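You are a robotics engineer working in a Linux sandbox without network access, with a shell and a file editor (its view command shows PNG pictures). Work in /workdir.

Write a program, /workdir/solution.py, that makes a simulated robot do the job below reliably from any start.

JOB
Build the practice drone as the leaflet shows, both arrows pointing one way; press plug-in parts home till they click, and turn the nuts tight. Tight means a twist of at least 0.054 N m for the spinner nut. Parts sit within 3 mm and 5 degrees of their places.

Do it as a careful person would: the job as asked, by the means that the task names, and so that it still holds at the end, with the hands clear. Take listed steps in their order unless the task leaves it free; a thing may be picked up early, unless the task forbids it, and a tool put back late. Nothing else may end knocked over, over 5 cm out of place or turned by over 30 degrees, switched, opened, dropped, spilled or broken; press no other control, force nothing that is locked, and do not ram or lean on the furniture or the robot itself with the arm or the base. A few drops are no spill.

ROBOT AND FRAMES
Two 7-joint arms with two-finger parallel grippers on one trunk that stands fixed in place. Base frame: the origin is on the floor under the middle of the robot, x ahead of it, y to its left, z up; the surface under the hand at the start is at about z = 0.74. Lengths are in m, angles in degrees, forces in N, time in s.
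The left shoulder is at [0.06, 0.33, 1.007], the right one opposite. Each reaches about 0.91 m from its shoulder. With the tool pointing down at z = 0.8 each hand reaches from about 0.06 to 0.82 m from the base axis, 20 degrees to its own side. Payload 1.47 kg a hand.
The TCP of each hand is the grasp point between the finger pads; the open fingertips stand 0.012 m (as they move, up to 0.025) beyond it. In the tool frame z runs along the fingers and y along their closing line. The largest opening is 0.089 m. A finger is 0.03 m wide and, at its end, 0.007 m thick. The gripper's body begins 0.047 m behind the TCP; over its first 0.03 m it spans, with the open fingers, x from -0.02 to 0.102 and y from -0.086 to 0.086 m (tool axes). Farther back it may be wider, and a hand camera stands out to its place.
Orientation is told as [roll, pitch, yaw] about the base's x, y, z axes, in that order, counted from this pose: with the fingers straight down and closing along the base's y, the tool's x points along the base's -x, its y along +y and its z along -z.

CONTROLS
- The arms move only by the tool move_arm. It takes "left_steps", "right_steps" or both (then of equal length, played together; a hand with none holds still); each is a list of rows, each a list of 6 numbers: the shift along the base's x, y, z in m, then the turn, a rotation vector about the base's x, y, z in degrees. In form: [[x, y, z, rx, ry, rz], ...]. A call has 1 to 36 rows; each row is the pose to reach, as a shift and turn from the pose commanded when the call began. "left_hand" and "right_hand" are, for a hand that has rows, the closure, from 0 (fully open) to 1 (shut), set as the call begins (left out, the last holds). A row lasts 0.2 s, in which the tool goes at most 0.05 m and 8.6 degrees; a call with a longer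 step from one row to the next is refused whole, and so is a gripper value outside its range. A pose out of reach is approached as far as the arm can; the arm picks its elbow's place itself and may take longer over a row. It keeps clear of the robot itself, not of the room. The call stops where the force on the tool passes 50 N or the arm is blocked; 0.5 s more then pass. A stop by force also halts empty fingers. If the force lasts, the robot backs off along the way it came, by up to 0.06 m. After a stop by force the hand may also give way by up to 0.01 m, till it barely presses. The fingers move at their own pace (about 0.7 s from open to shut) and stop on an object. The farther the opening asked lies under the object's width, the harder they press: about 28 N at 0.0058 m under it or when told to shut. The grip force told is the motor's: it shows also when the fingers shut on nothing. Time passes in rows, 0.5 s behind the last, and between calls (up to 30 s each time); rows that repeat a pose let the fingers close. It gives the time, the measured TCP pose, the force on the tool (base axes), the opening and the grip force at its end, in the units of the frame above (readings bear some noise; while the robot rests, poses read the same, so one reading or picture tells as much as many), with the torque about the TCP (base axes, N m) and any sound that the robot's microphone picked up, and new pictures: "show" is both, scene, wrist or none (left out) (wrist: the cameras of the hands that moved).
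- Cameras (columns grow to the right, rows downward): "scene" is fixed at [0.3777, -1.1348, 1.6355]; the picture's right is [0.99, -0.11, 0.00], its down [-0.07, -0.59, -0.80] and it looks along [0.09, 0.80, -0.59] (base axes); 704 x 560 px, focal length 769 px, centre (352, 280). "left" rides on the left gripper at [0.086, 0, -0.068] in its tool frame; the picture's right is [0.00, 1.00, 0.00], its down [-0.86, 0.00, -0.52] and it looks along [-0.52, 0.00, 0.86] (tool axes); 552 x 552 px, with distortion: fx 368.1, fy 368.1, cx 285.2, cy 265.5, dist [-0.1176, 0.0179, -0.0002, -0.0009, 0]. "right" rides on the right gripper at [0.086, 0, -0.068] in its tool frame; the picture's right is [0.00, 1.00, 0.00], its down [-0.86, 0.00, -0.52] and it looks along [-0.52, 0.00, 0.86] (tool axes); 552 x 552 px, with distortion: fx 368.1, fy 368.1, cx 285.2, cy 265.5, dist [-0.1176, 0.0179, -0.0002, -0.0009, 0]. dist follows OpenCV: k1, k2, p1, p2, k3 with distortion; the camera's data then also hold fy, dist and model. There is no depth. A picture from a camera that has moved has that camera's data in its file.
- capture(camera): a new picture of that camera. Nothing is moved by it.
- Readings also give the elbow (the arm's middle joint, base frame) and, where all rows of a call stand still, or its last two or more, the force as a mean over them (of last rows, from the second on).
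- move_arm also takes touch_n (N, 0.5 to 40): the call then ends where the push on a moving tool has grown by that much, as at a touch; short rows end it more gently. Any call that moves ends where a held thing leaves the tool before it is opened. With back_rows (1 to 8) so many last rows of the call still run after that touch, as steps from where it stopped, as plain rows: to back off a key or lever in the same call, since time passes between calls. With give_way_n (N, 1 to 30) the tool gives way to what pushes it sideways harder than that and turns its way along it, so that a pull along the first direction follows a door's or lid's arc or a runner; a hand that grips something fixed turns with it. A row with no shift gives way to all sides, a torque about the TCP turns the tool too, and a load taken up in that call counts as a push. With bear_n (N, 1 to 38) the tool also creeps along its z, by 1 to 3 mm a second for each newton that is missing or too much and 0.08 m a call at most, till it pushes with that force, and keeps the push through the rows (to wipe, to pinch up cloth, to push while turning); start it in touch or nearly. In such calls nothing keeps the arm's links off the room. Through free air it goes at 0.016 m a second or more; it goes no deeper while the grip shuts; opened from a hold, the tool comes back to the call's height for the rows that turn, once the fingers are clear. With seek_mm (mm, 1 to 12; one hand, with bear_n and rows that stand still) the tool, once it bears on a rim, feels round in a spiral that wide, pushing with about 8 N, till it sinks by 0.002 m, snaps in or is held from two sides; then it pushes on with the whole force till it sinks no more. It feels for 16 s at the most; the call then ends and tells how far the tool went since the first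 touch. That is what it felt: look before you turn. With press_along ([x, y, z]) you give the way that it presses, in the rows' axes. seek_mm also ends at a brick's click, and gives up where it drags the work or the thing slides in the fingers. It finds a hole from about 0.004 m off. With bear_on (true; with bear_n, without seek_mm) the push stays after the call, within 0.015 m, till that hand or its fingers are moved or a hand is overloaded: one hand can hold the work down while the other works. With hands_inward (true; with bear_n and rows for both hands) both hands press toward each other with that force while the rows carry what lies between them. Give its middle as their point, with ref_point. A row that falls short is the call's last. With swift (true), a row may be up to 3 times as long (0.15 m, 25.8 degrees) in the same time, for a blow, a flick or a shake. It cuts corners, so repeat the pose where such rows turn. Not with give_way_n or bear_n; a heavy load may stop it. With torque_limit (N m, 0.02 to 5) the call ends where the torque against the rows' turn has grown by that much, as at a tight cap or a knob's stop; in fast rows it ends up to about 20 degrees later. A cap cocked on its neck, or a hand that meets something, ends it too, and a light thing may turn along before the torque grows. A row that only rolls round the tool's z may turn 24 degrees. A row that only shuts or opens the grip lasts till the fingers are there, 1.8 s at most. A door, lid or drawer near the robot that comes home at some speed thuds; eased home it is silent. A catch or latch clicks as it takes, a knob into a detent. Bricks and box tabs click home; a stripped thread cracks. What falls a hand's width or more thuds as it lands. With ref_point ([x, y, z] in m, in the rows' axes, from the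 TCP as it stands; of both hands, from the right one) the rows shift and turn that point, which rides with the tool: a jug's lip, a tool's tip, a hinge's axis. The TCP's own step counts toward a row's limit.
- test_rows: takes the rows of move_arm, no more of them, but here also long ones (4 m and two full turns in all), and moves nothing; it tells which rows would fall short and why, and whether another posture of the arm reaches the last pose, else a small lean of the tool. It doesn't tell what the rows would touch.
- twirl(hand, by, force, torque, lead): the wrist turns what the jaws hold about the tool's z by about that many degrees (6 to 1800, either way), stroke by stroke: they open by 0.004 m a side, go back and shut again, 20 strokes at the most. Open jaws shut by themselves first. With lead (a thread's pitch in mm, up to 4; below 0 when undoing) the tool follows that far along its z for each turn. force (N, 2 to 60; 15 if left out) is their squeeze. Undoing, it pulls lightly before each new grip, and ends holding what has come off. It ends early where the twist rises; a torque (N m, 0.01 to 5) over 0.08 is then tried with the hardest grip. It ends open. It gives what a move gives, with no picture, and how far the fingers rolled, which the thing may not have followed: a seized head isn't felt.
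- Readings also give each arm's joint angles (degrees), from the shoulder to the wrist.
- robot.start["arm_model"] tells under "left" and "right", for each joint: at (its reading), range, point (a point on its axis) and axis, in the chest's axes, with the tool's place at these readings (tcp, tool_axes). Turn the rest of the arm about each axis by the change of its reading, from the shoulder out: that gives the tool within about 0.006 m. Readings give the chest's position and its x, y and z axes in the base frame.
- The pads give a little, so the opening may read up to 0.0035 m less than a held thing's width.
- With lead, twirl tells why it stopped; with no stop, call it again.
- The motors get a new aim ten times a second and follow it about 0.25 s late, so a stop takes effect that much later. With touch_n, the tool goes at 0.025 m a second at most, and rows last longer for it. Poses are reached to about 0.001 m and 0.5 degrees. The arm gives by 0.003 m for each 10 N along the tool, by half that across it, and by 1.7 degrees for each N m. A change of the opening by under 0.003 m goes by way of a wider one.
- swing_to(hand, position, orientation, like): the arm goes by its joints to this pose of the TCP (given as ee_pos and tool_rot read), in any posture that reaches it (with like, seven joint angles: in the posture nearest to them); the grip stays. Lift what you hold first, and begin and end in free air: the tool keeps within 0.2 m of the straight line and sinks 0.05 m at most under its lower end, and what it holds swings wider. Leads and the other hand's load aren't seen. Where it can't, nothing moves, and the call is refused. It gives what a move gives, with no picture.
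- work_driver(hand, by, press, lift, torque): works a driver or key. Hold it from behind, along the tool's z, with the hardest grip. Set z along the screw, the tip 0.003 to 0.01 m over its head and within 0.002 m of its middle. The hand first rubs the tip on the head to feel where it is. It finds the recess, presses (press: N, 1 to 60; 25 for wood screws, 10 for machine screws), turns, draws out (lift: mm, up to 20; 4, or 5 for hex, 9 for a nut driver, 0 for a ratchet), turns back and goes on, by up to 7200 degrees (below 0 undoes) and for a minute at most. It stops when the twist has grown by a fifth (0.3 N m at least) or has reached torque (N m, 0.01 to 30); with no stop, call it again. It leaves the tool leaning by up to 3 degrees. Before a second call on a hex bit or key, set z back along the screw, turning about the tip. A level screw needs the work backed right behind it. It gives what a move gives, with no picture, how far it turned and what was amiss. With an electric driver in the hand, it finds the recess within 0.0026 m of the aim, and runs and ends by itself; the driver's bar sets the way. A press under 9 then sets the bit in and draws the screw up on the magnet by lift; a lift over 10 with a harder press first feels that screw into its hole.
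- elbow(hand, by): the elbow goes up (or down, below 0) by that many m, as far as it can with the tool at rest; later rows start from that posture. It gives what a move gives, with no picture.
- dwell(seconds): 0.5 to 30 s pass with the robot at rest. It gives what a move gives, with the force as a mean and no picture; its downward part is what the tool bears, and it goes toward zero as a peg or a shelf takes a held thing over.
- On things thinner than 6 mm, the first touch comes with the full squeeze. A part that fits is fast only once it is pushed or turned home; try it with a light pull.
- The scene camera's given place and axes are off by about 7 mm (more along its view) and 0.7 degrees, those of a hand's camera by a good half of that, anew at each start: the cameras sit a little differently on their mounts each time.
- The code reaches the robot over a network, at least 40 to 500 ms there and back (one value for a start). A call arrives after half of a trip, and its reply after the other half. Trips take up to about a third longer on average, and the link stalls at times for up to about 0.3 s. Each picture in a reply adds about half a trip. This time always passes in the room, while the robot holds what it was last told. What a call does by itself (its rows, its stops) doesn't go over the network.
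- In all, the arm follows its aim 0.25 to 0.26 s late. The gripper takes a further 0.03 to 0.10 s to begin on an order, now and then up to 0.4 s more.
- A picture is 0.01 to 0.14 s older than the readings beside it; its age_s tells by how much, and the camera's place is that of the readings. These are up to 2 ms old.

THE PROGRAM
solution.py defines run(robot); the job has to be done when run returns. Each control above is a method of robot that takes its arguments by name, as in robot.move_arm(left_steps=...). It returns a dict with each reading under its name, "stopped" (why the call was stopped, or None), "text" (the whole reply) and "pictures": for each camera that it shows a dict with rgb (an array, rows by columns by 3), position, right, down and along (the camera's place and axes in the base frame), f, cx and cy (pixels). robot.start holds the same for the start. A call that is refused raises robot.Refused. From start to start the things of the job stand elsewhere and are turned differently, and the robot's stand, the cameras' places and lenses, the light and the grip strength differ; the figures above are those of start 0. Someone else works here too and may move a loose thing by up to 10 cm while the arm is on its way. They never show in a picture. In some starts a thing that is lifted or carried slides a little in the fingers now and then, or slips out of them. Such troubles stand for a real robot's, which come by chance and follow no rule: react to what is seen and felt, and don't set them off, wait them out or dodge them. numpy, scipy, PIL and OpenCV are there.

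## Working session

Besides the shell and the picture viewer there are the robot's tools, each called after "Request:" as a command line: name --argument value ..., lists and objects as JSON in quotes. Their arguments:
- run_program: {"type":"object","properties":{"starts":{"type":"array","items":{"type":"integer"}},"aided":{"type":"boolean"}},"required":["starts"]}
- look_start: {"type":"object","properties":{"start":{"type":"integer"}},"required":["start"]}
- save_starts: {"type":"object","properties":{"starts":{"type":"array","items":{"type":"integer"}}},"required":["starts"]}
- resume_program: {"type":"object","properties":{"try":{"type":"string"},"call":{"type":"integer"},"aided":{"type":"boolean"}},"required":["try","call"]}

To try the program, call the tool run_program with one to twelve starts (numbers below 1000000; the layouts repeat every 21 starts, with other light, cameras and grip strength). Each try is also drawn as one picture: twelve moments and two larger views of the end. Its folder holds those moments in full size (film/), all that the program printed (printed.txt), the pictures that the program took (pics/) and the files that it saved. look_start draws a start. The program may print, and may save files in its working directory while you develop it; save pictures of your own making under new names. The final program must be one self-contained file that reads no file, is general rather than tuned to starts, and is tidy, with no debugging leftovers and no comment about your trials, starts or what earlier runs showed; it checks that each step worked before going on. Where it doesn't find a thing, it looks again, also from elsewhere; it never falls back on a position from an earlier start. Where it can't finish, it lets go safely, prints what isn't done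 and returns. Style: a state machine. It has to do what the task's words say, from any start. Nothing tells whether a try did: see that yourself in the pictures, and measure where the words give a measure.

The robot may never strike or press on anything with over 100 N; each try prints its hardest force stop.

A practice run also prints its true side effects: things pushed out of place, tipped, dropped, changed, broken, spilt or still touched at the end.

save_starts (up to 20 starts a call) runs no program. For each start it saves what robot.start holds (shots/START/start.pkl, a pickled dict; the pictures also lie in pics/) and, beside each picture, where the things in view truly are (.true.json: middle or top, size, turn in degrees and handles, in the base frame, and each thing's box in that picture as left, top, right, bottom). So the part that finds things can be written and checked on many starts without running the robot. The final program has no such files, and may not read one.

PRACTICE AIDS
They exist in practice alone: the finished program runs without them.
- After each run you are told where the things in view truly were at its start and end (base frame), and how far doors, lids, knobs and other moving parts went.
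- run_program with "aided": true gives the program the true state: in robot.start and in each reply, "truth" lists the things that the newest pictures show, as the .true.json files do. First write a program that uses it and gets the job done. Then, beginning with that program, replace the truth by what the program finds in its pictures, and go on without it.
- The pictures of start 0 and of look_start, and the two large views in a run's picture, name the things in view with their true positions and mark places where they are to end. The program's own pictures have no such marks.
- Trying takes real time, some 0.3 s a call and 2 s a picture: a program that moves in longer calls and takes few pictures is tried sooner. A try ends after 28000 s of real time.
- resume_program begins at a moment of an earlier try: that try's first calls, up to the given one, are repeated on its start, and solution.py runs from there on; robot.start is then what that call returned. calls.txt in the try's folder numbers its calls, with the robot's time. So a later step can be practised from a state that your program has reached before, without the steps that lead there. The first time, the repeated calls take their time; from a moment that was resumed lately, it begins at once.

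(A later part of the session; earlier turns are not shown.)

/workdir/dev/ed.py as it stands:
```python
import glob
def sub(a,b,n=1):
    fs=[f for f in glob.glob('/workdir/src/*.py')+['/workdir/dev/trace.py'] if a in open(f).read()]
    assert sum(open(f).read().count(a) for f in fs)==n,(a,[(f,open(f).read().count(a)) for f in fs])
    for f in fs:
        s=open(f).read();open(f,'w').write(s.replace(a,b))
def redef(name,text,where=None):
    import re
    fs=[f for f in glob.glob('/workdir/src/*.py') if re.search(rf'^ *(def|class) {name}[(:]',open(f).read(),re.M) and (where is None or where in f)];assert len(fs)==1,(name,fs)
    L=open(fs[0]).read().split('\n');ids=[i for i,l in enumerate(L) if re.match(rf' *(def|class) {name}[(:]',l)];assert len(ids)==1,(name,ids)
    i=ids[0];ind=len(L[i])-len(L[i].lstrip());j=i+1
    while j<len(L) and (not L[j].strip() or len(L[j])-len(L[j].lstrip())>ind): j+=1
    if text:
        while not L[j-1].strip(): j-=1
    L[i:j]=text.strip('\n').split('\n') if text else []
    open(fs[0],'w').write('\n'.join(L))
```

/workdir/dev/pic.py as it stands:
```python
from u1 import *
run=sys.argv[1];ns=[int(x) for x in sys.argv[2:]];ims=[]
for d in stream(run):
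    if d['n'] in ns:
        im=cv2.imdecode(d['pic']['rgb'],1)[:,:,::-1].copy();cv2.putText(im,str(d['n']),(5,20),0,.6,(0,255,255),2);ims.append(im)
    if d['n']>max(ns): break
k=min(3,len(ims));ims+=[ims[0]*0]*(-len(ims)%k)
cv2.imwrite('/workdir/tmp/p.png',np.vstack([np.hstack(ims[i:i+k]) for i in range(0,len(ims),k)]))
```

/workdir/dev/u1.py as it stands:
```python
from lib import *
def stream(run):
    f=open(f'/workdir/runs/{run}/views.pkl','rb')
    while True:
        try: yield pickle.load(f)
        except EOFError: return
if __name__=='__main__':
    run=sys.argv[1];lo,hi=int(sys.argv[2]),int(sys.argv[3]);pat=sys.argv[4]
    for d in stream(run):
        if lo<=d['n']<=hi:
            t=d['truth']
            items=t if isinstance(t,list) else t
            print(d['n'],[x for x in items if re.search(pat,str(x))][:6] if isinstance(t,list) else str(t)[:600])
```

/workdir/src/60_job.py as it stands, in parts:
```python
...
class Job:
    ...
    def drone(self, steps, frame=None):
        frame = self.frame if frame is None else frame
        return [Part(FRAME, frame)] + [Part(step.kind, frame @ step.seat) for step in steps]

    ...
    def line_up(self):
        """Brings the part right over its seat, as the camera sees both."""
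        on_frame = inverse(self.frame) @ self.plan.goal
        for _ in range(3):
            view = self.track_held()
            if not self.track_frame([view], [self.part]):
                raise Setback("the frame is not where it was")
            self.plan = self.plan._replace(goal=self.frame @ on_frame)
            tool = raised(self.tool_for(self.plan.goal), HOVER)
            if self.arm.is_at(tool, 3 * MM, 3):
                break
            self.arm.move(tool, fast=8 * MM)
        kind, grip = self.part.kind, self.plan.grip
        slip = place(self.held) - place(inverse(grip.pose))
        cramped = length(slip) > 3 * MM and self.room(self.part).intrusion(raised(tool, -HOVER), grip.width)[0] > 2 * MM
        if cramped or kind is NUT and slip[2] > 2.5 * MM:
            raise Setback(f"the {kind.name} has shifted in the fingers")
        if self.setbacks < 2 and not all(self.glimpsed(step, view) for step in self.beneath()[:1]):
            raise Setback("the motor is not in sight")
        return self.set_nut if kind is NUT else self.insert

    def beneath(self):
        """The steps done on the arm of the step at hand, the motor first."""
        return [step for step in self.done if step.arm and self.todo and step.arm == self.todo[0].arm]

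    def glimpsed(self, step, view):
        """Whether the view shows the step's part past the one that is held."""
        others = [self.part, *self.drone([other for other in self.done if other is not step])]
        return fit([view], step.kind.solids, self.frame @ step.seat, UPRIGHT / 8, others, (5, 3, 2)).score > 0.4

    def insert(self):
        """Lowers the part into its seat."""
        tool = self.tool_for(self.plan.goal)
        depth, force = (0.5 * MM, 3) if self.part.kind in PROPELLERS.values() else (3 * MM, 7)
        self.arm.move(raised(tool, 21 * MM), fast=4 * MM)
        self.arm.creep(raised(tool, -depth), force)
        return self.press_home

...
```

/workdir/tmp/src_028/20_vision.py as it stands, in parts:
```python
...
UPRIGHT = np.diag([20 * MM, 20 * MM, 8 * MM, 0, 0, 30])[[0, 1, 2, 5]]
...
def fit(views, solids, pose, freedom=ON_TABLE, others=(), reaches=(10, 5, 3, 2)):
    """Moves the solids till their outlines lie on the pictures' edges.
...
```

Request:
run_program --starts '[63,64,65,72,74,80,90,94]'

```text
start 63: the program ran to its end; ended at 1991 s after 633 calls; force stops 0; side effects: none; picture: runs/029_start63/film.png
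truly, at the start (base frame, m): practice drone frame middle [0.551, 0.032, 0.761], turned 179.0 degrees; black propeller middle [0.612, 0.5, 0.761], turned 15.0 degrees; orange propeller middle [0.639, 0.395, 0.761], turned 15.0 degrees; black propeller middle [0.626, 0.448, 0.761], turned 15.0 degrees; orange propeller middle [0.653, 0.343, 0.761], turned 15.0 degrees; red motor middle [0.35, 0.47, 0.763], turned -163.0 degrees; green motor middle [0.46, 0.542, 0.763], turned -59.0 degrees; blue motor middle [0.602, 0.261, 0.763], turned -10.0 degrees; yellow motor middle [0.399, 0.606, 0.763], turned -96.0 degrees; spinner nut middle [0.392, -0.101, 0.751], turned 153.0 degrees; spinner nut middle [0.401, 0.048, 0.751], turned -93.0 degrees; spinner nut middle [0.365, -0.371, 0.751], turned -77.0 degrees; spinner nut middle [0.475, -0.283, 0.759], turned 132.0 degrees; flight controller middle [0.409, -0.439, 0.749], turned -69.0 degrees; white canopy middle [0.736, -0.418, 0.753], turned -136.0 degrees; flight battery middle [0.604, -0.191, 0.752], turned 95.0 degrees
truly, at the end (base frame, m): practice drone frame middle [0.55, 0.035, 0.761], turned 179.0 degrees; black propeller middle [0.447, 0.142, 0.805], turned 54.0 degrees; orange propeller middle [0.658, 0.139, 0.805], turned -46.0 degrees; black propeller middle [0.654, -0.073, 0.805], turned 30.0 degrees; orange propeller middle [0.442, -0.069, 0.805], turned -43.0 degrees; red motor middle [0.654, -0.074, 0.794], turned 180.0 degrees; green motor middle [0.442, -0.069, 0.794], turned -119.0 degrees; blue motor middle [0.446, 0.143, 0.794], turned 1.0 degrees; yellow motor middle [0.658, 0.138, 0.794], turned 180.0 degrees; spinner nut middle [0.658, 0.138, 0.821], turned 155.0 degrees; spinner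 nut middle [0.446, 0.143, 0.821], turned -106.0 degrees; spinner nut middle [0.654, -0.074, 0.821], turned -34.0 degrees; spinner nut middle [0.442, -0.069, 0.821], turned 90.0 degrees; white canopy middle [0.549, -0.012, 0.783], turned -1.0 degrees; flight battery middle [0.551, 0.065, 0.782], turned 178.0 degrees; antenna mast middle [0.552, 0.121, 0.802], turned -76.0 degrees
The drone is built.
done 16/16 sim 1991.3 real 2082

start 64: the program ran to its end; ended at 1872 s after 589 calls; force stops 0; side effects: none; picture: runs/029_start64/film.png
truly, at the start (base frame, m): practice drone frame middle [0.615, 0.173, 0.761], turned -128.0 degrees; black propeller middle [0.575, 0.578, 0.761], turned 18.0 degrees; orange propeller middle [0.609, 0.476, 0.761], turned 18.0 degrees; black propeller middle [0.592, 0.527, 0.761], turned 18.0 degrees; orange propeller middle [0.626, 0.425, 0.761], turned 18.0 degrees; red motor middle [0.533, 0.65, 0.763], turned 71.0 degrees; green motor middle [0.366, 0.51, 0.763], turned -134.0 degrees; blue motor middle [0.406, 0.294, 0.763], turned -143.0 degrees; yellow motor middle [0.474, 0.381, 0.763], turned -74.0 degrees; spinner nut middle [0.672, -0.144, 0.751], turned -83.0 degrees; spinner nut middle [0.37, -0.203, 0.759], turned 108.0 degrees; spinner nut middle [0.718, -0.364, 0.751], turned 74.0 degrees; spinner nut middle [0.575, -0.317, 0.751], turned -26.0 degrees; flight controller middle [0.397, 0.02, 0.749], turned -35.0 degrees; white canopy middle [0.622, -0.252, 0.753], turned 11.0 degrees; flight battery middle [0.593, -0.107, 0.752], turned -151.0 degrees
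truly, at the end (base frame, m): practice drone frame middle [0.524, 0.038, 0.761], turned -128.0 degrees; black propeller middle [0.673, 0.055, 0.805], turned -85.0 degrees; orange propeller middle [0.506, 0.186, 0.805], turned 16.0 degrees; black propeller middle [0.375, 0.02, 0.805], turned -90.0 degrees; orange propeller middle [0.541, -0.111, 0.805], turned 2.0 degrees; red motor middle [0.673, 0.055, 0.794], turned -7.0 degrees; green motor middle [0.541, -0.111, 0.794], turned 172.0 degrees; blue motor middle [0.375, 0.02, 0.794], turned 173.0 degrees; yellow motor middle [0.507, 0.187, 0.794], turned -125.0 degrees; spinner nut middle [0.507, 0.187, 0.821], turned -45.0 degrees; spinner nut middle [0.673, 0.055, 0.821], turned 176.0 degrees; spinner nut middle [0.541, -0.111, 0.821], turned 97.0 degrees; spinner nut middle [0.375, 0.02, 0.821], turned 25.0 degrees; white canopy middle [0.561, 0.009, 0.783], turned 52.0 degrees; flight battery middle [0.5, 0.056, 0.782], turned -128.0 degrees; antenna mast middle [0.456, 0.091, 0.802], turned -120.0 degrees
The drone is built.
done 16/16 sim 1871.8 real 2082

start 65: the program ran to its end; ended at 2355 s after 813 calls; force stops 0; side effects: none; picture: runs/029_start65/film.png
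truly, at the start (base frame, m): practice drone frame middle [0.714, 0.104, 0.761], turned -84.0 degrees; black propeller middle [0.809, 0.543, 0.761], turned -24.0 degrees; orange propeller middle [0.765, 0.445, 0.761], turned -24.0 degrees; black propeller middle [0.787, 0.494, 0.761], turned -24.0 degrees; orange propeller middle [0.742, 0.395, 0.761], turned -24.0 degrees; red motor middle [0.77, 0.287, 0.763], turned 67.0 degrees; green motor middle [0.49, 0.211, 0.763], turned -175.0 degrees; blue motor middle [0.487, 0.278, 0.763], turned 38.0 degrees; yellow motor middle [0.608, 0.574, 0.763], turned -42.0 degrees; spinner nut middle [0.632, -0.089, 0.751], turned -153.0 degrees; spinner nut middle [0.737, -0.221, 0.751], turned -67.0 degrees; spinner nut middle [0.562, -0.072, 0.751], turned 129.0 degrees; spinner nut middle [0.742, -0.117, 0.751], turned -121.0 degrees; flight controller middle [0.497, 0.036, 0.749], turned -61.0 degrees; white canopy middle [0.526, -0.409, 0.753], turned -6.0 degrees; flight battery middle [0.691, -0.401, 0.752], turned 113.0 degrees
truly, at the end (base frame, m): practice drone frame middle [0.581, 0.046, 0.761], turned -94.0 degrees; black propeller middle [0.694, 0.144, 0.805], turned -47.0 degrees; orange propeller middle [0.482, 0.158, 0.805], turned 33.0 degrees; black propeller middle [0.469, -0.053, 0.805], turned -46.0 degrees; orange propeller middle [0.68, -0.067, 0.805], turned 1.0 degrees; red motor middle [0.693, 0.145, 0.794], turned 27.0 degrees; green motor middle [0.68, -0.067, 0.794], turned 149.0 degrees; blue motor middle [0.468, -0.053, 0.794], turned 28.0 degrees; yellow motor middle [0.482, 0.158, 0.794], turned -154.0 degrees; spinner nut middle [0.68, -0.067, 0.821], turned -138.0 degrees; spinner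 nut middle [0.693, 0.145, 0.821], turned 150.0 degrees; spinner nut middle [0.482, 0.158, 0.821], turned -172.0 degrees; white canopy middle [0.628, 0.043, 0.783], turned 87.0 degrees; flight battery middle [0.551, 0.048, 0.782], turned 85.0 degrees; motor holder middle [0.525, 0.435, 0.748], turned -90.0 degrees
Trying again: stopped in row 13 (left hand): the held thing left the tool; the commanded pose is now the measured one
Trying again: the antenna mast has moved
Trying again: the antenna mast has moved
The drone is built.
done 16/16 sim 2355.3 real 2357

start 72: the program ran to its end; ended at 2762 s after 974 calls; force stops 0; side effects: none; picture: runs/029_start72/film.png
truly, at the start (base frame, m): practice drone frame middle [0.66, 0.1, 0.761], turned -90.0 degrees; black propeller middle [0.712, 0.487, 0.761], turned -10.0 degrees; orange propeller middle [0.692, 0.381, 0.761], turned -10.0 degrees; black propeller middle [0.702, 0.434, 0.761], turned -10.0 degrees; orange propeller middle [0.682, 0.328, 0.761], turned -10.0 degrees; red motor middle [0.495, 0.218, 0.771], turned 174.0 degrees; green motor middle [0.607, 0.615, 0.763], turned 173.0 degrees; blue motor middle [0.538, 0.553, 0.763], turned 86.0 degrees; yellow motor middle [0.598, 0.262, 0.763], turned 67.0 degrees; spinner nut middle [0.746, -0.075, 0.751], turned 84.0 degrees; spinner nut middle [0.665, -0.384, 0.751], turned -159.0 degrees; spinner nut middle [0.694, -0.19, 0.751], turned 87.0 degrees; spinner nut middle [0.594, -0.076, 0.751], turned 112.0 degrees; flight controller middle [0.813, -0.188, 0.749], turned -19.0 degrees; white canopy middle [0.769, -0.27, 0.753], turned 9.0 degrees; flight battery middle [0.737, -0.37, 0.752], turned -33.0 degrees
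truly, at the end (base frame, m): practice drone frame middle [0.571, 0.024, 0.761], turned -90.0 degrees; black propeller middle [0.677, 0.131, 0.805], turned -47.0 degrees; orange propeller middle [0.465, 0.129, 0.805], turned 42.0 degrees; black propeller middle [0.466, -0.083, 0.805], turned 9.0 degrees; orange propeller middle [0.678, -0.081, 0.805], turned -169.0 degrees; red motor middle [0.676, 0.131, 0.794], turned 31.0 degrees; green motor middle [0.678, -0.081, 0.794], turned 92.0 degrees; yellow motor middle [0.464, 0.129, 0.794], turned 32.0 degrees; spinner nut middle [0.678, -0.081, 0.821], turned -176.0 degrees; spinner nut middle [0.676, 0.131, 0.821], turned 94.0 degrees; spinner nut middle [0.464, 0.129, 0.821], turned 125.0 degrees; white canopy middle [0.618, 0.024, 0.783], turned 90.0 degrees; flight battery middle [0.541, 0.024, 0.782], turned -90.0 degrees; antenna mast middle [0.485, 0.023, 0.802], turned -120.0 degrees; motor holder middle [0.481, 0.323, 0.748], turned -92.0 degrees
Trying again: stopped in row 20 (right hand): the held thing left the tool; the commanded pose is now the measured one
Trying again: stopped in row 12 (left hand): the held thing left the tool; the commanded pose is now the measured one
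Trying again: the red motor has slipped out
Trying again: stopped in row 14 (right hand): the held thing left the tool; the commanded pose is now the measured one
Trying again: the green motor has slipped out
Trying again: stopped in row 15 (left hand): the held thing left the tool; the commanded pose is now the measured one
Trying again: stopped in row 5 (right hand): the held thing left the tool; the commanded pose is now the measured one
The drone is built.
done 16/16 sim 2762.0 real 2618

start 74: the program ran to its end; ended at 2455 s after 802 calls; force stops 0; side effects: none; picture: runs/029_start74/film.png
truly, at the start (base frame, m): practice drone frame middle [0.71, 0.1, 0.761], turned 130.0 degrees; black propeller middle [0.7, 0.507, 0.761], turned 17.0 degrees; orange propeller middle [0.731, 0.404, 0.761], turned 17.0 degrees; black propeller middle [0.716, 0.455, 0.761], turned 17.0 degrees; orange propeller middle [0.747, 0.352, 0.761], turned 17.0 degrees; red motor middle [0.602, 0.37, 0.763], turned 38.0 degrees; green motor middle [0.58, 0.593, 0.763], turned 97.0 degrees; blue motor middle [0.505, 0.087, 0.763], turned -82.0 degrees; yellow motor middle [0.455, 0.368, 0.763], turned 150.0 degrees; spinner nut middle [0.559, -0.372, 0.751], turned 46.0 degrees; spinner nut middle [0.501, -0.384, 0.751], turned 23.0 degrees; spinner nut middle [0.502, 0.022, 0.751], turned 9.0 degrees; spinner nut middle [0.464, -0.052, 0.751], turned -108.0 degrees; flight controller middle [0.514, -0.22, 0.757], turned -139.0 degrees; white canopy middle [0.676, -0.238, 0.753], turned -136.0 degrees; flight battery middle [0.757, -0.145, 0.752], turned -179.0 degrees
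truly, at the end (base frame, m): practice drone frame middle [0.565, 0.148, 0.761], turned 90.0 degrees; black propeller middle [0.671, 0.254, 0.805], turned -44.0 degrees; orange propeller middle [0.458, 0.254, 0.805], turned 34.0 degrees; black propeller middle [0.459, 0.042, 0.805], turned -51.0 degrees; orange propeller middle [0.67, 0.042, 0.805], turned -3.0 degrees; red motor middle [0.458, 0.042, 0.794], turned 33.0 degrees; green motor middle [0.459, 0.254, 0.794], turned 31.0 degrees; blue motor middle [0.671, 0.254, 0.794], turned -88.0 degrees; yellow motor middle [0.67, 0.042, 0.794], turned 33.0 degrees; spinner nut middle [0.458, 0.042, 0.821], turned 168.0 degrees; spinner nut middle [0.67, 0.042, 0.821], turned 24.0 degrees; spinner nut middle [0.459, 0.254, 0.821], turned 13.0 degrees; spinner nut middle [0.671, 0.254, 0.821], turned -116.0 degrees; white canopy middle [0.518, 0.148, 0.783], turned -90.0 degrees; flight battery middle [0.595, 0.148, 0.783], turned 91.0 degrees; antenna mast middle [0.651, 0.148, 0.802], turned -86.0 degrees
Trying again: the red motor did not go home
Trying again: stopped in row 1 (right hand): the held thing left the tool; the commanded pose is now the measured one
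Trying again: there is no way to move the spinner nut
The drone is built.
done 16/16 sim 2455.4 real 2377

start 80: the program ran to its end; ended at 2382 s after 769 calls; force stops 0; side effects: none; picture: runs/029_start80/film.png
truly, at the start (base frame, m): practice drone frame middle [0.647, -0.017, 0.761], turned 176.0 degrees; black propeller middle [0.616, 0.344, 0.761], turned 12.0 degrees; orange propeller middle [0.639, 0.239, 0.761], turned 12.0 degrees; black propeller middle [0.628, 0.291, 0.761], turned 12.0 degrees; orange propeller middle [0.65, 0.186, 0.761], turned 12.0 degrees; red motor middle [0.431, 0.428, 0.763], turned 61.0 degrees; green motor middle [0.613, 0.437, 0.763], turned 36.0 degrees; blue motor middle [0.472, 0.272, 0.772], turned -145.0 degrees; yellow motor middle [0.478, -0.007, 0.763], turned 154.0 degrees; spinner nut middle [0.557, -0.342, 0.759], turned -59.0 degrees; spinner nut middle [0.479, -0.13, 0.751], turned 18.0 degrees; spinner nut middle [0.456, -0.17, 0.751], turned -59.0 degrees; spinner nut middle [0.509, -0.569, 0.751], turned 141.0 degrees; flight controller middle [0.603, -0.387, 0.749], turned 138.0 degrees; white canopy middle [0.748, -0.487, 0.753], turned 94.0 degrees; flight battery middle [0.741, -0.374, 0.752], turned 146.0 degrees
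truly, at the end (base frame, m): practice drone frame middle [0.552, -0.038, 0.761], turned 176.0 degrees; black propeller middle [0.65, -0.151, 0.805], turned 178.0 degrees; orange propeller middle [0.666, 0.06, 0.805], turned -48.0 degrees; black propeller middle [0.454, 0.076, 0.805], turned 44.0 degrees; orange propeller middle [0.439, -0.135, 0.805], turned -59.0 degrees; red motor middle [0.65, -0.152, 0.794], turned -64.0 degrees; green motor middle [0.438, -0.135, 0.794], turned -4.0 degrees; blue motor middle [0.455, 0.076, 0.794], turned 118.0 degrees; yellow motor middle [0.666, 0.06, 0.794], turned 118.0 degrees; spinner nut middle [0.438, -0.135, 0.821], turned -110.0 degrees; spinner nut middle [0.666, 0.06, 0.821], turned 3.0 degrees; spinner nut middle [0.455, 0.076, 0.821], turned -121.0 degrees; spinner nut middle [0.65, -0.152, 0.821], turned 177.0 degrees; white canopy middle [0.549, -0.085, 0.783], turned 176.0 degrees; flight battery middle [0.554, -0.008, 0.782], turned 175.0 degrees; antenna mast middle [0.559, 0.048, 0.802], turned 52.0 degrees
Trying again: the flight controller has moved
Trying again: the flight controller has moved
Trying again: the motor is not in sight
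Trying again: the motor is not in sight
The drone is built.
done 16/16 sim 2381.7 real 2356

start 90: the program ran to its end; ended at 2045 s after 670 calls; force stops 0; side effects: none; picture: runs/029_start90/film.png
truly, at the start (base frame, m): practice drone frame middle [0.526, -0.035, 0.761], turned -6.0 degrees; black propeller middle [0.568, 0.389, 0.761], turned 7.0 degrees; orange propeller middle [0.58, 0.282, 0.761], turned 7.0 degrees; black propeller middle [0.574, 0.336, 0.761], turned 7.0 degrees; orange propeller middle [0.587, 0.228, 0.761], turned 7.0 degrees; red motor middle [0.38, 0.254, 0.763], turned -7.0 degrees; green motor middle [0.398, 0.142, 0.763], turned 28.0 degrees; blue motor middle [0.436, 0.451, 0.763], turned 174.0 degrees; yellow motor middle [0.662, 0.131, 0.763], turned 4.0 degrees; spinner nut middle [0.63, -0.431, 0.751], turned -53.0 degrees; spinner nut middle [0.583, -0.217, 0.751], turned -119.0 degrees; spinner nut middle [0.786, -0.371, 0.751], turned 111.0 degrees; spinner nut middle [0.432, -0.195, 0.751], turned -118.0 degrees; flight controller middle [0.368, -0.301, 0.749], turned 106.0 degrees; white canopy middle [0.599, -0.561, 0.753], turned 14.0 degrees; flight battery middle [0.701, -0.111, 0.752], turned 2.0 degrees
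truly, at the end (base frame, m): practice drone frame middle [0.527, -0.034, 0.761], turned -6.0 degrees; black propeller middle [0.434, 0.083, 0.805], turned 32.0 degrees; black propeller middle [0.62, -0.152, 0.805], turned -5.0 degrees; orange propeller middle [0.41, -0.128, 0.805], turned -48.0 degrees; red motor middle [0.433, 0.083, 0.794], turned -5.0 degrees; blue motor middle [0.62, -0.152, 0.794], turned 175.0 degrees; yellow motor middle [0.41, -0.128, 0.794], turned -5.0 degrees; spinner nut middle [0.433, 0.083, 0.821], turned -63.0 degrees; spinner nut middle [0.41, -0.128, 0.821], turned 135.0 degrees; white canopy middle [0.532, 0.012, 0.783], turned 173.0 degrees; flight battery middle [0.524, -0.064, 0.782], turned -7.0 degrees; antenna mast middle [0.517, -0.12, 0.802], turned -170.0 degrees; small parts holder middle [0.455, -0.385, 0.75], turned -90.0 degrees; motor holder middle [0.425, 0.285, 0.748], turned -90.0 degrees
The drone is built.
done 16/16 sim 2044.6 real 2112

start 94: the program ran to its end; ended at 2089 s after 682 calls; force stops 0; side effects: none; picture: runs/029_start94/film.png
truly, at the start (base frame, m): practice drone frame middle [0.584, 0.188, 0.761], turned 76.0 degrees; black propeller middle [0.651, 0.547, 0.761], turned -16.0 degrees; orange propeller middle [0.622, 0.443, 0.761], turned -16.0 degrees; black propeller middle [0.636, 0.495, 0.761], turned -16.0 degrees; orange propeller middle [0.607, 0.391, 0.761], turned -16.0 degrees; red motor middle [0.352, 0.49, 0.754], turned -87.0 degrees; green motor middle [0.385, 0.634, 0.763], turned 114.0 degrees; blue motor middle [0.497, 0.651, 0.763], turned 67.0 degrees; yellow motor middle [0.384, 0.549, 0.771], turned -161.0 degrees; spinner nut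 middle [0.573, -0.275, 0.751], turned -12.0 degrees; spinner nut middle [0.361, -0.17, 0.751], turned 154.0 degrees; spinner nut middle [0.64, -0.083, 0.751], turned -91.0 degrees; spinner nut middle [0.605, -0.146, 0.751], turned -131.0 degrees; flight controller middle [0.499, -0.023, 0.749], turned 72.0 degrees; white canopy middle [0.578, -0.054, 0.753], turned 96.0 degrees; flight battery middle [0.716, -0.006, 0.752], turned 99.0 degrees
truly, at the end (base frame, m): practice drone frame middle [0.584, 0.188, 0.761], turned 77.0 degrees; black propeller middle [0.711, 0.267, 0.805], turned -44.0 degrees; orange propeller middle [0.505, 0.315, 0.805], turned 22.0 degrees; black propeller middle [0.457, 0.109, 0.805], turned -48.0 degrees; orange propeller middle [0.663, 0.061, 0.805], turned 31.0 degrees; red motor middle [0.457, 0.109, 0.794], turned 79.0 degrees; green motor middle [0.505, 0.315, 0.794], turned 79.0 degrees; blue motor middle [0.711, 0.267, 0.794], turned 79.0 degrees; yellow motor middle [0.663, 0.061, 0.794], turned 137.0 degrees; spinner nut middle [0.663, 0.061, 0.821], turned 35.0 degrees; spinner nut middle [0.457, 0.109, 0.821], turned -169.0 degrees; spinner nut middle [0.505, 0.315, 0.821], turned -60.0 degrees; spinner nut middle [0.711, 0.267, 0.821], turned -72.0 degrees; white canopy middle [0.538, 0.199, 0.783], turned 76.0 degrees; flight battery middle [0.613, 0.181, 0.782], turned 77.0 degrees; antenna mast middle [0.668, 0.169, 0.802], turned 131.0 degrees
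Trying again: it found no way there; nothing moved
Trying again: it found no way there; nothing moved
The drone is built.
done 16/16 sim 2088.9 real 2150
```

```bash
cd /workdir; cp -r src tmp/src_029; cat dev/last.py | head -20; grep -h "fit/glimpsed" runs/029_*/trace.txt | awk '{print $2}' | sort -n | head -12 | tr '\n' ' '; echo; grep -n -B8 "motor is not in sight" runs/029_start80/trace.txt | cut -c1-170 | head -24
```

```text
import sys,pickle,cv2,numpy as np
ims=[]
for r in sys.argv[1:]:
    f=open(f'/workdir/runs/{r}/views.pkl','rb');L=[]
    while True:
        try: L=L[-1:]+[pickle.load(f)]
        except EOFError: break
    ims.append(np.hstack([cv2.imdecode(d['pic']['rgb'],1)[:,:,::-1] for d in L]))
cv2.imwrite('/workdir/tmp/p.png',np.vstack(ims))
0.00 0.00 0.54 0.57 0.65 0.66 0.68 0.74 0.74 0.76 0.77 0.77 
763-     fit/<genexpr> 0.49 n186 d[0.  0.  0.2][0. 0. 0.]
764-     fit/<genexpr> 0.51 n188 d[0.  0.  2.1][0. 0. 0.]
765-     fit/<genexpr> 0.31 n195 d[0.  0.  2.9][0. 0. 0.]
766-     fit/<genexpr> 0.20 n199 d[0.  0.  2.5][0. 0. 0.]
767-     fit/<genexpr> 0.15 n205 d[0.  0.  2.2][0. 0. 0.]
768-     fit/<genexpr> 0.12 n211 d[0.  0.  0.8][0. 0. 0.]
769-     fit/track_frame 0.97 n143 d[-1.3  0.6  0. ][0.  0.  0.2]
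770-     fit/glimpsed 0.00 n0 d[0. 0. 0.][0. 0. 0.]
771:## Trying again: the motor is not in sight
--
852-     fit/<genexpr> 0.56 n170 d[0. 0. 1.][0. 0. 0.]
853-     fit/<genexpr> 0.29 n177 d[0.  0.  1.2][0. 0. 0.]
854-     fit/<genexpr> 0.24 n181 d[0.  0.  1.4][0. 0. 0.]
855-     fit/<genexpr> 0.17 n185 d[0.  0.  0.1][0. 0. 0.]
856-     fit/<genexpr> 0.20 n190 d[0.  0.  1.5][0. 0. 0.]
857-     fit/<genexpr> 0.16 n193 d[0.  0.  0.8][0. 0. 0.]
858-     fit/track_frame 0.60 n287 d[-1.6  0.4  0. ][0.  0.  0.6]
859-     fit/glimpsed 0.00 n0 d[0. 0. 0.][0. 0. 0.]
860:## Trying again: the motor is not in sight
```

```bash
cd /workdir; sed -n 735,771p runs/029_start80/trace.txt | grep -v "genexpr" | cut -c1-190; sed -n 835,860p runs/029_start80/trace.txt | grep wrist | cut -c1-120; cat src/20_vision.py | sed -n 60,208p
```

```text
grasp [black propeller] real 884
  387 949.2 l move_20 {'hand': 0.68} [627.1 287.7  95.6] y18.3 t20.1 F[ 0.1 -0.4 -0.5] w27.6 J=[19 76 -6 81 25]   
  388 951.0 l move_6 {'hand': 0.68} [627.3 291.1  92.7] y11.9 t24.7 F[ 0.6 -0.1  0.6] w27.6 J=[20 66 -8 90 19]   
  389 953.1 l move_7 {'touch_n': 8, 'hand': 0.68} [628.4 290.7  69.6] y11.9 t24.7 F[0.8 0.  0.3] w27.6 J=[19 66 -8 87 19]   
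  390 953.9 l move_1 {'show': 'wrist'} [628.4 290.7  69.6] y11.9 t24.7 F[-0.5  0.6 -0.2] w27.6 J=[19 66 -8 87 19]   
     fit/grasp 0.78 n199 d[0.1 0.2 0. ][0.  0.  0.1]
  391 954.9 l move_1  [629.  291.5  69.3] y12.1 t25.1 F[-1.   0.   0.6] w27.6 J=[19 65 -8 88 19]   
  392 957.2 l move_8 {'touch_n': 5} [628.  291.1  46.6] y12.0 t25.2 F[ 0.2 -0.2  0.1] w27.6 J=[18 66 -8 86 19]   
  393 959.2 l move_4 {'hand': 1.0} [628.1 291.1  46.7] y12.1 t25.2 F[-0.2  0.  -1.5] w16.3 J=[18 66 -8 86 19]   
  394 960.1 l move_1 {'show': 'wrist'} [628.1 291.1  46.7] y12.1 t25.2 F[-0.4 -0.3  0. ] w16.3 J=[18 66 -8 86 19]   
     fit/grasp 0.64 n182 d[0.4 0.  0. ][-0.   0.   0.3]
  395 962.5 l move_8  [627.5 291.6  79.7] y12.0 t25.1 F[0.3 1.  1.2] w16.3 J=[21 65 -9 89 20]   
carry [black propeller] real 898
  396 963.4 l move_1 {'show': 'wrist'} [627.4 291.9  79.4] y12.1 t25.2 F[ 0.2 -0.3 -0.2] w16.3 J=[21 65 -9 89 20]   
  397 966.2 l move_10  [627.8 291.2 130.1] y12.0 t25.2 F[0.1 0.3 0.9] w16.3 J=[21 61 -8 96 20]   
  398 971.2 l move_20  [646.6 -12.6 129.8] y-113.3 t25.0 F[ 0.3 -0.5  0.4] w16.3 J=[ 26  48 -46  87 -63]   
  399 974.0 l move_11  [ 655.8 -149.   130.3] y-168.6 t24.9 F[ 0.6  0.1 -1.2] w16.3 J=[  35   46  -57   68 -106]   
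  400 975.3 l move_3  [ 656.5 -147.3  121.2] y-168.6 t24.9 F[ 0.6 -0.5 -0.6] w16.3 J=[  35   47  -57   68 -105]   
line_up [black propeller] real 908
  401 976.1 l move_1 {'show': 'wrist'} [ 656.3 -147.5  121.4] y-168.6 t24.9 F[ 0.1 -0.2 -0.1] w16.3 J=[  35   47  -57   68 -105]   
     fit/track_frame 0.97 n143 d[-1.3  0.6  0. ][0.  0.  0.2]
     fit/glimpsed 0.00 n0 d[0. 0. 0.][0. 0. 0.]
## Trying again: the motor is not in sight
  437 1061.4 l move_1 {'show': 'wrist'} [619.5 343.9  78.8] y11.9 t30.2 F[-0.2 -0.9 -0.5] w16.2 J=[ 0 58  4 97  8]   
  442 1075.0 l move_1 {'show': 'wrist'} [ 655.3 -143.9  123.4] y85.9 t29.8 F[0.4 0.2 0. ] w16.2 J=[  0  52  31  58 104] 
        flat = np.stack([a * bent + 2 * p1 * a * b + p2 * (r + 2 * a * a),
                         b * bent + p1 * (r + 2 * b * b) + 2 * p2 * a * b], axis=-1)
        return flat * self.focal * (1 + self.lens.error[6] / 100) + self.centre

    def rays(self, pixels):
        flat = (np.reshape(pixels, (-1, 1, 2)) - self.centre) / (self.focal * (1 + self.lens.error[6] / 100))
        flat = cv2.undistortPoints(flat, np.eye(3), self.distortion)[:, 0]
        return unit(np.c_[flat, np.ones(len(flat))]) @ self.camera[:3, :3].T

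    def holds(self, pixels, border=4):
        return ((pixels > border) & (pixels < np.array(self.rgb.shape[1::-1]) - 1 - border)).all(axis=-1)

    def developed(self):
        """The picture, smoothed and brought to the usual colours and brightness."""
        rgb = self.rgb * self.lens.gain
        table = table_pixels(rgb)
        if len(table) > 1000:
            rgb *= np.clip(TABLE_RGB[2] / np.percentile(table[:, 2], 60), 0.7, 1.5)
        return np.uint16(64 * cv2.GaussianBlur(rgb.astype(np.float32), (0, 0), 0.7))

    @property
    def image(self):
        return self.developed * np.float32(1 / 64)

    @property
    def clear(self):
        """1 where the picture is not covered by the gripper itself."""
        clear = np.ones(self.rgb.shape[:2], np.uint8)
        for solid in fingers(round(self.opening / MM), 2):
            pixels = np.clip(self.project(apply(self.tool, solid.points)), -3000, 3000)
            cv2.fillConvexPoly(clear, cv2.convexHull(pixels.astype(np.int32)), 0)
        clear[-45:] = 0
        return clear

    def masks(self):
        hue, saturation, value = cv2.split(cv2.cvtColor(self.image / 255, cv2.COLOR_RGB2HSV))
        masks = {name: (abs(wrap(hue - middle)) < spread) & (saturation > least) & (value > 0.14)
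                 for name, (middle, spread, least) in HUES.items()}
        masks["table"] = (abs(hue - 205) < 13) & (saturation > 0.24) & (saturation < 0.54) & (value > 0.24)
        masks["black"] = (value < 0.17) | ((value < 0.42) & (saturation < 0.24))
        masks["grey"] = (value > 0.22) & (saturation < 0.24)
        masks["white"] = (value > 0.48) & (saturation < 0.22)
        masks["metal"] = saturation < 0.28
        return {name: np.packbits(mask, axis=1) for name, mask in masks.items()}

    def mask(self, colour):
        return np.unpackbits(self.masks[colour], axis=1, count=self.rgb.shape[1])


def sample(image, pixels):
    flat = np.reshape(pixels, (-1, 2)).astype(np.float32)
    rows = np.resize(flat, (len(flat) // 1024 + 1, 1024, 2))
    values = cv2.remap(image, rows, None, cv2.INTER_LINEAR, borderMode=cv2.BORDER_REPLICATE)
    return values.reshape((-1,) + image.shape[2:])[:len(flat)].reshape(np.shape(pixels)[:-1] + image.shape[2:])


def hidden(view, points, things):
    covered = np.zeros(len(points), bool)
    for thing in things:
        back = inverse(thing.pose)
        eye, local = apply(back, place(view.camera)), apply(back, points)
        for solid in thing.solids:
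            covered |= solid.hides(eye, local)
    return covered


def outline(view, solids, pose, others, spacing=4):
    """Visible points on the outlines of the solids, with their normals in the picture and colours."""
    points, normals, colours = [], [], []
    for solid in solids:
        pixels = np.clip(view.project(apply(pose, solid.points)), -900, 1400)
        ring = cv2.convexHull(pixels.astype(np.float32), returnPoints=False)[:, 0]
        ends = np.roll(ring, -1)
        sides = length(pixels[ends] - pixels[ring]) + 1e-6
        count = max(8, int(sides.sum() / spacing))
        run = np.interp((np.arange(count) + 0.5) / count * sides.sum(), np.r_[0, np.cumsum(sides)], np.arange(len(ring) + 1))
        first, second = ring[run.astype(int)], ends[run.astype(int)]
        points.append(solid.points[first] + (solid.points[second] - solid.points[first]) * (run % 1)[:, None])
        normals.append(unit(pixels[second] - pixels[first])[:, ::-1] * [1, -1])
        colours += [solid.colour] * count
    points, normals, colours = np.concatenate(points), np.concatenate(normals), np.array(colours)
    pixels = view.project(apply(pose, points))
    keep = view.holds(pixels)
    keep[keep] = ~hidden(view, apply(pose, points[keep]), [Seen(solids, pose), view.gripper, *others])
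    if keep.any():
        eye = apply(inverse(pose), place(view.camera))
        past = eye + view.rays(pixels[keep] + 1.5 * normals[keep]) @ pose[:3, :3]
        alike = np.zeros(len(past), bool)
        for solid in solids:
            alike |= solid.hides(eye, past) & (colours[keep] == solid.colour)
        keep[keep] = ~alike
    return points[keep], normals[keep], colours[keep]


def match_edges(view, solids, pose, reach, others=()):
    """Looks along each normal, up to reach pixels, for the edge where that colour ends."""
    points, normals, colours = outline(view, solids, pose, others)
    steps = np.arange(-reach - 4, reach + 5)
    start = view.project(apply(pose, points))
    lines = start[:, None] + normals[:, None] * steps[:, None]
    profile = sample(view.developed, lines) / 64
    slope = length(profile[:, 4:-2] - profile[:, 2:-4])
    inside = np.zeros(lines.shape[:2])
    for colour in set(colours):
        inside[colours == colour] = sample(view.mask(colour), lines[colours == colour])
    before, after = (inside[:, 1:-7] + inside[:, 2:-6]) / 2, (inside[:, 6:-2] + inside[:, 7:-1]) / 2
    left, middle, right = slope[:, :-2], slope[:, 1:-1], slope[:, 2:]
    merit = np.sqrt(middle) * (0.25 + before * (1.5 - after)) * np.exp(-0.7 * (steps[4:-4] / reach) ** 2)
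    merit *= (middle >= left) & (middle > right) & (middle > 7)
    best = np.arange(len(points)), merit.argmax(axis=1)
    bend = np.minimum(left[best] - 2 * middle[best] + right[best], -1e-3)
    offset = steps[4:-4][best[1]] + np.clip((left[best] - right[best]) / (2 * bend), -0.5, 0.5)
    return Edges(view, points, normals, start + normals * offset[:, None], merit[best] > 0)


def misses(edges, pose):
    """How many pixels each found edge lies off the outline at this pose."""
    away = edges.view.project(apply(pose, edges.points)) - edges.pixels
    return (away * edges.normals).sum(axis=1)[edges.found]


ON_TABLE = np.diag([20 * MM, 20 * MM, 0, 0, 0, 30])[[0, 1, 5]]
UPRIGHT = np.diag([20 * MM, 20 * MM, 8 * MM, 0, 0, 30])[[0, 1, 2, 5]]
ANY_WAY = np.diag([20 * MM, 20 * MM, 8 * MM, 10, 10, 30])


def fit(views, solids, pose, freedom=ON_TABLE, others=(), reaches=(10, 5, 3, 2)):
    """Moves the solids till their outlines lie on the pictures' edges.

    Each row of freedom is a step that they may take, at about its expected size.
    The score is the share of the visible outline that ends on an edge.
    """
    amounts = np.zeros(len(freedom))
    for reach in reaches:
        matches = [match_edges(view, solids, nudged(pose, amounts @ freedom), reach, others) for view in views]

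        def errors(trial):
            moved = nudged(pose, trial @ freedom)
            return np.concatenate([misses(edges, moved) for edges in matches] + [trial])

        amounts = least_squares(errors, amounts, loss="cauchy", f_scale=reach / 4, max_nfev=8).x
    pose = nudged(pose, amounts @ freedom)
    count = sum(len(edges.points) for edges in matches)
    hits = sum((abs(misses(edges, pose)) < 1.1).sum() for edges in matches)
    return Fit(pose, hits / max(count, 1), count)
```

```bash
cd /workdir/dev; python pic.py 029_start80 401 442; grep -n "plan \|^##" ../runs/029_start80/trace.txt | grep -A8 "antenna mast" | cut -c1-150 | head -12
```

```text
720:## Fitted: antenna mast
724:     plan fit direct=True left cost 40 lean 25 w16 from [627.4 290.6  16. ] y12.0 t0.0 to [ 656.2 -146.4   60.5] y-169.0 t0.0 0.1s
734:     plan fit direct=True left cost 40 lean 25 w16 from [627.4 291.2  16. ] y12.0 t0.0 to [ 656.2 -146.4   60.5] y-169.0 t0.0 0.1s
771:## Trying again: the motor is not in sight
815:     plan fit direct=True left cost 44 lean 30 w16 from [616.3 343.4  16. ] y11.9 t0.0 to [ 655.6 -146.3   60.5] y86.0 t0.0 0.1s
823:     plan fit direct=True left cost 44 lean 30 w16 from [615.9 344.   16. ] y11.9 t0.0 to [ 655.6 -146.3   60.5] y86.0 t0.0 0.1s
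860:## Trying again: the motor is not in sight
902:     plan fit direct=True left cost 31 lean 20 w16 from [718. 474.   0.] y116.6 t0.0 to [ 655.7 -146.2   60.5] y176.0 t0.0 0.1s
910:     plan fit direct=True left cost 31 lean 20 w16 from [719.1 473.    0. ] y116.0 t0.0 to [ 655.7 -146.2   60.5] y176.0 t0.0 0.1s
```

View /workdir/tmp/p.png

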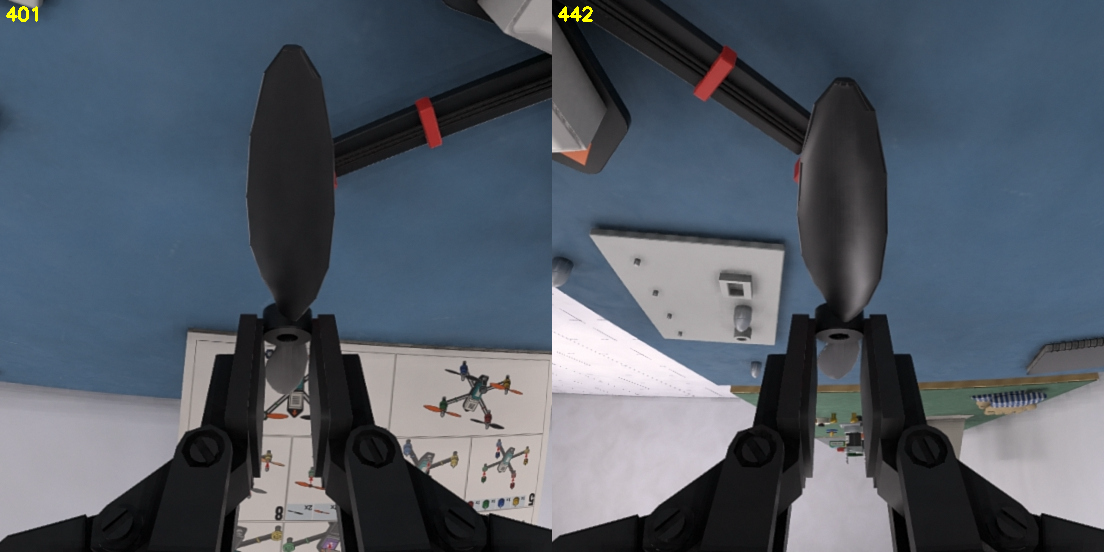

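```bash
cd /workdir/dev; grep -h "fit/glimpsed" ../runs/029_*/trace.txt | awk '{print $3,$2}' | tr -d n | sort -n | head -8 | tr '\n' ';'; python - <<'EOF'
import sys; sys.path.insert(0,'/workdir/dev')
from ed import *
sub('''        if self.setbacks < 2 and not all(self.glimpsed(step, view) for step in self.beneath()[:1]):
''','''        if self.setbacks < 2 and any(self.missed(step, view) for step in self.beneath()[:1]):
''')
redef('glimpsed','''
    def missed(self, step, view):
        """Whether the view should show the step's part past the one that is held, and doesn't."""
        others = [self.part, *self.drone([other for other in self.done if other is not step])]
        found = fit([view], step.kind.solids, self.frame @ step.seat, UPRIGHT / 8, others, (5, 3, 2))
        return found.count > 25 and found.score < 0.4
''')
EOF
cd ..; echo; grep -v "genexpr" runs/029_start80/trace.txt | grep -n -B7 "controller has moved" | cut -c1-175 | head -18;  grep -v "genexpr" runs/029_start65/trace.txt | grep -n -B9 "mast has moved" | grep -v move_ | cut -c1-175 | head -18
```

```text
0 0.00;0 0.00;5 1.00;18 0.94;19 1.00;22 0.91;23 0.57;24 0.54;
86-     plan fit direct=True right cost 18 lean 0 w36 from [ 602.7 -388.4    0.8] y138.1 t8.0 to [643.6 -64.6  31. ] y175.5 t0.0 0.2s
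87-grasp [flight controller] real 270
88-  69 159.2 r move_20 {'hand': 0.46} [ 600.9 -377.6   93.8] y23.6 t1.2 F[-0.6 -0.5  0. ] w48.8 J=[ 22 111 -13  47 -20]   
89-  70 161.7 r move_9 {'hand': 0.46} [ 604.1 -383.3   93.5] y48.0 t8.1 F[-0.6 -0.5 -0.3] w48.8 J=[ 23 104 -22  56 -37]   
90-  71 164.1 r move_9 {'touch_n': 8, 'hand': 0.46} [ 605.1 -382.7   63.1] y48.1 t8.0 F[-0.8  0.7 -0.1] w48.8 J=[ 24 104 -24  53 -35]   
91-  72 165.0 r move_1 {'show': 'wrist'} [ 605.2 -382.8   63.3] y48.0 t8.1 F[ 0.5 -0.9 -0.2] w48.8 J=[ 24 104 -24  53 -35]   
92-     fit/grasp 0.13 n141 d[-1.6 -0.   0. ][0. 0. 0.]
93:## Trying again: the flight controller has moved
--
110-  84 198.7 r move_20 {'hand': 0.0} [ 611.6 -384.3  103.2] y-6.6 t0.3 F[0.3 0.8 0.5] w89.1 J=[-30 106  17  52 -11]   
111-  85 199.5 r move_1 {'hand': 0.0} [ 610.8 -387.3  101.4] y-6.0 t0.3 F[0.9 0.7 0.3] w89.1 J=[-30 106  17  52 -12]   
112-  86 200.4 r move_1 {'show': 'wrist'} [ 610.9 -387.4  101.6] y-6.1 t0.3 F[ 0.2 -0.2  0.7] w89.1 J=[-30 106  17  51 -12]   
113-  87 205.9 r move_20 {'hand': 0.0} [ 588.6 -351.4   92.7] y-65.0 t30.4 F[-0.6 -0.3 -0.8] w89.1 J=[-64 125   8  28  70]   
114-  88 207.0 r move_2 {'hand': 0.0} [ 587.4 -350.8   92.6] y-66.0 t30.9 F[-1.  -0.4  0.5] w89.1 J=[-64 125   8  29  71]   
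115-  89 207.8 r move_1 {'show': 'wrist'} [ 587.5 -350.9   92.6] y-66.0 t30.9 F[0.5 0.1 0.3] w89.1 J=[-64 125   8  29  71]   
116-     find flight controller: ['0.90 [ 665.1 -394.2    0. ] y131.9 t0.0']
117:## Trying again: the flight controller has moved
661-     find antenna mast: ['0.89 [ 680.2 -315.4    0. ] y-0.8 t0.0']
662-     plan fit direct=True right cost 8 lean 0 w38 from [ 680.2 -315.4    0. ] y-0.8 t0.0 to [493.6  52.4  31. ] y41.1 t0.0 2.0s
663-grasp [antenna mast] real 962
667-     fit/grasp 0.07 n130 d[-0.6  0.   0. ][0. 0. 0.]
668:## Trying again: the antenna mast has moved
--
682-inspect [antenna mast] real 982
683-     plan fit direct=True right cost 8 lean 0 w38 from [ 680.2 -315.4    0. ] y-0.8 t0.0 to [493.4  53.1  31. ] y10.9 t0.0 2.1s
690-     find antenna mast: ['0.77 [ 689.7 -306.7    3.7] y138.3 t72.0']
691:## Trying again: the antenna mast has moved
```

```bash
cd /workdir; grep -v "genexpr" runs/029_start74/trace.txt | grep -B24 "red motor did not go home" | cut -c1-215; grep -v genexpr runs/029_start74/trace.txt | grep -B5 -A3 "no way to move" | cut -c1-170
```

```text
  256 613.6 l move_1 {'show': 'wrist'} [601.8 369.5  86.2] y7.8 t0.2 F[ 0.6  0.1 -0.2] w40.1 J=[ 19 110 -11  47  11]   
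     fit/grasp 0.96 n118 d[-0.1  0.   0. ][0. 0. 0.]
  257 614.5 l move_1  [601.7 369.6  86.1] y7.8 t0.3 F[ 0.2 -0.2 -0.7] w40.1 J=[ 19 110 -11  47  11]   
  258 618.5 l move_17 {'touch_n': 5} [602.8 369.7  35. ] y7.3 t0.4 F[ 0.  -0.3  0.4] w40.1 J=[ 17 110 -13  41  12]   
  259 620.1 l move_4 {'hand': 1.0} [602.7 369.9  35.8] y7.4 t0.4 F[-0.3 -0.4 -0.2] w28.2 J=[ 18 110 -13  41  12]   
  260 621.0 l move_1 {'show': 'wrist'} [602.7 369.9  35.8] y7.4 t0.4 F[ 0.4  0.3 -0.6] w28.2 J=[ 18 110 -13  41  12]   
     fit/grasp 0.84 n128 d[-0.5 -0.2  0. ][ 0.  -0.   0.4]
  261 623.3 l move_8  [602.7 369.4  67.2] y7.3 t0.4 F[ 0.1 -0.1 -0.6] w28.2 J=[ 18 110 -11  45  11]   
carry [red motor] real 648
  262 624.1 l move_1 {'show': 'wrist'} [602.7 369.5  66.9] y7.4 t0.4 F[ 0.2 -0.3 -0.7] w28.2 J=[ 18 110 -11  45  11]   
  263 627.1 l move_10  [602.9 369.2 114.8] y7.3 t0.4 F[ 0.7 -0.6 -1.1] w28.2 J=[ 19 108  -9  51   9]   
  264 631.7 l move_20  [513.4  60.7 116.1] y-37.3 t0.3 F[ 0.5  0.8 -0.3] w27.6 J=[ 36 112 -17  51   5]   
  265 634.7 l move_12  [468.8 -95.1 115. ] y-60.4 t0.1 F[-0.4  0.5 -0.2] w27.6 J=[ 38  95 -25  59   1]   
  266 636.3 l move_5 {'touch_n': 8} [468.1 -95.4  98.6] y-60.4 t0.2 F[ 0.7  0.2 -1.1] w27.6 J=[ 37  96 -26  57   2]   
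line_up [red motor] real 659
  267 637.1 l move_1 {'show': 'wrist'} [468.3 -94.9  99.5] y-60.4 t0.1 F[-0.1 -0.1 -0.8] w27.6 J=[ 37  96 -26  57   2]   
     fit/track_frame 0.78 n212 d[-0.7  0.2  0. ][0.  0.  0.1]
insert [red motor] real 660
  268 638.8 l move_4  [468.4 -95.1  86.6] y-60.4 t0.4 F[-0.2  0.7  0. ] w27.6 J=[ 37  97 -27  55   2]   
  269 642.6 l move_17 {'touch_n': 7} [468.3 -95.6  71.3] y-60.4 t0.4 F[ 0.8 -0.5 -0.1] w27.6 J=[ 36  97 -28  53   3]  the force on the tool changed by as much as was asked 
press_home [red motor] real 664
  270 659.9 l move_3 {'bear_n': 12, 'seek_mm': 3} [470.3 -90.4  72.9] y-61.6 t0.5 F[-5.8 -3.6  7. ] w27.6 J=[ 36  97 -26  53   0]   {'the left tool went since the first touch': [0.0023, 0.0049, 0.0016]}
  271 667.1 l move_33 {'bear_n': 12} [469.5 -91.5  71.4] y-62.1 t0.7 F[-6.6 -2.9 10.5] w27.6 J=[ 35  97 -26  53   0]   
  272 669.3 l move_8  [472.8 -85.1  96.1] y-61.6 t0.6 F[ 0.1  0.3 -0.3] w27.6 J=[ 36  96 -24  56  -1]   
## Trying again: the red motor did not go home
     find spinner nut: ['0.67 [610.9 -39.6   0. ] y0.1 t0.0']
     find spinner nut: []
     find spinner nut: []
     plan fit direct=False None 0.3s
make_room [spinner nut] real 2122
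## Trying again: there is no way to move the spinner nut
recover [spinner nut] real 2122
  724 2128.0 r move_1  [629.6 -72.9  85.5] y117.6 t30.6 F[-0.2 -0.1 -0.3] w89.0 J=[ 51  79 -12  64 -94]   
  725 2129.2 r move_3 {'hand': 0.04} [629.6 -72.9  85.5] y117.6 t30.6 F[-0.1  0.5  0.3] w84.8 J=[ 51  79 -12  64 -94]   
```

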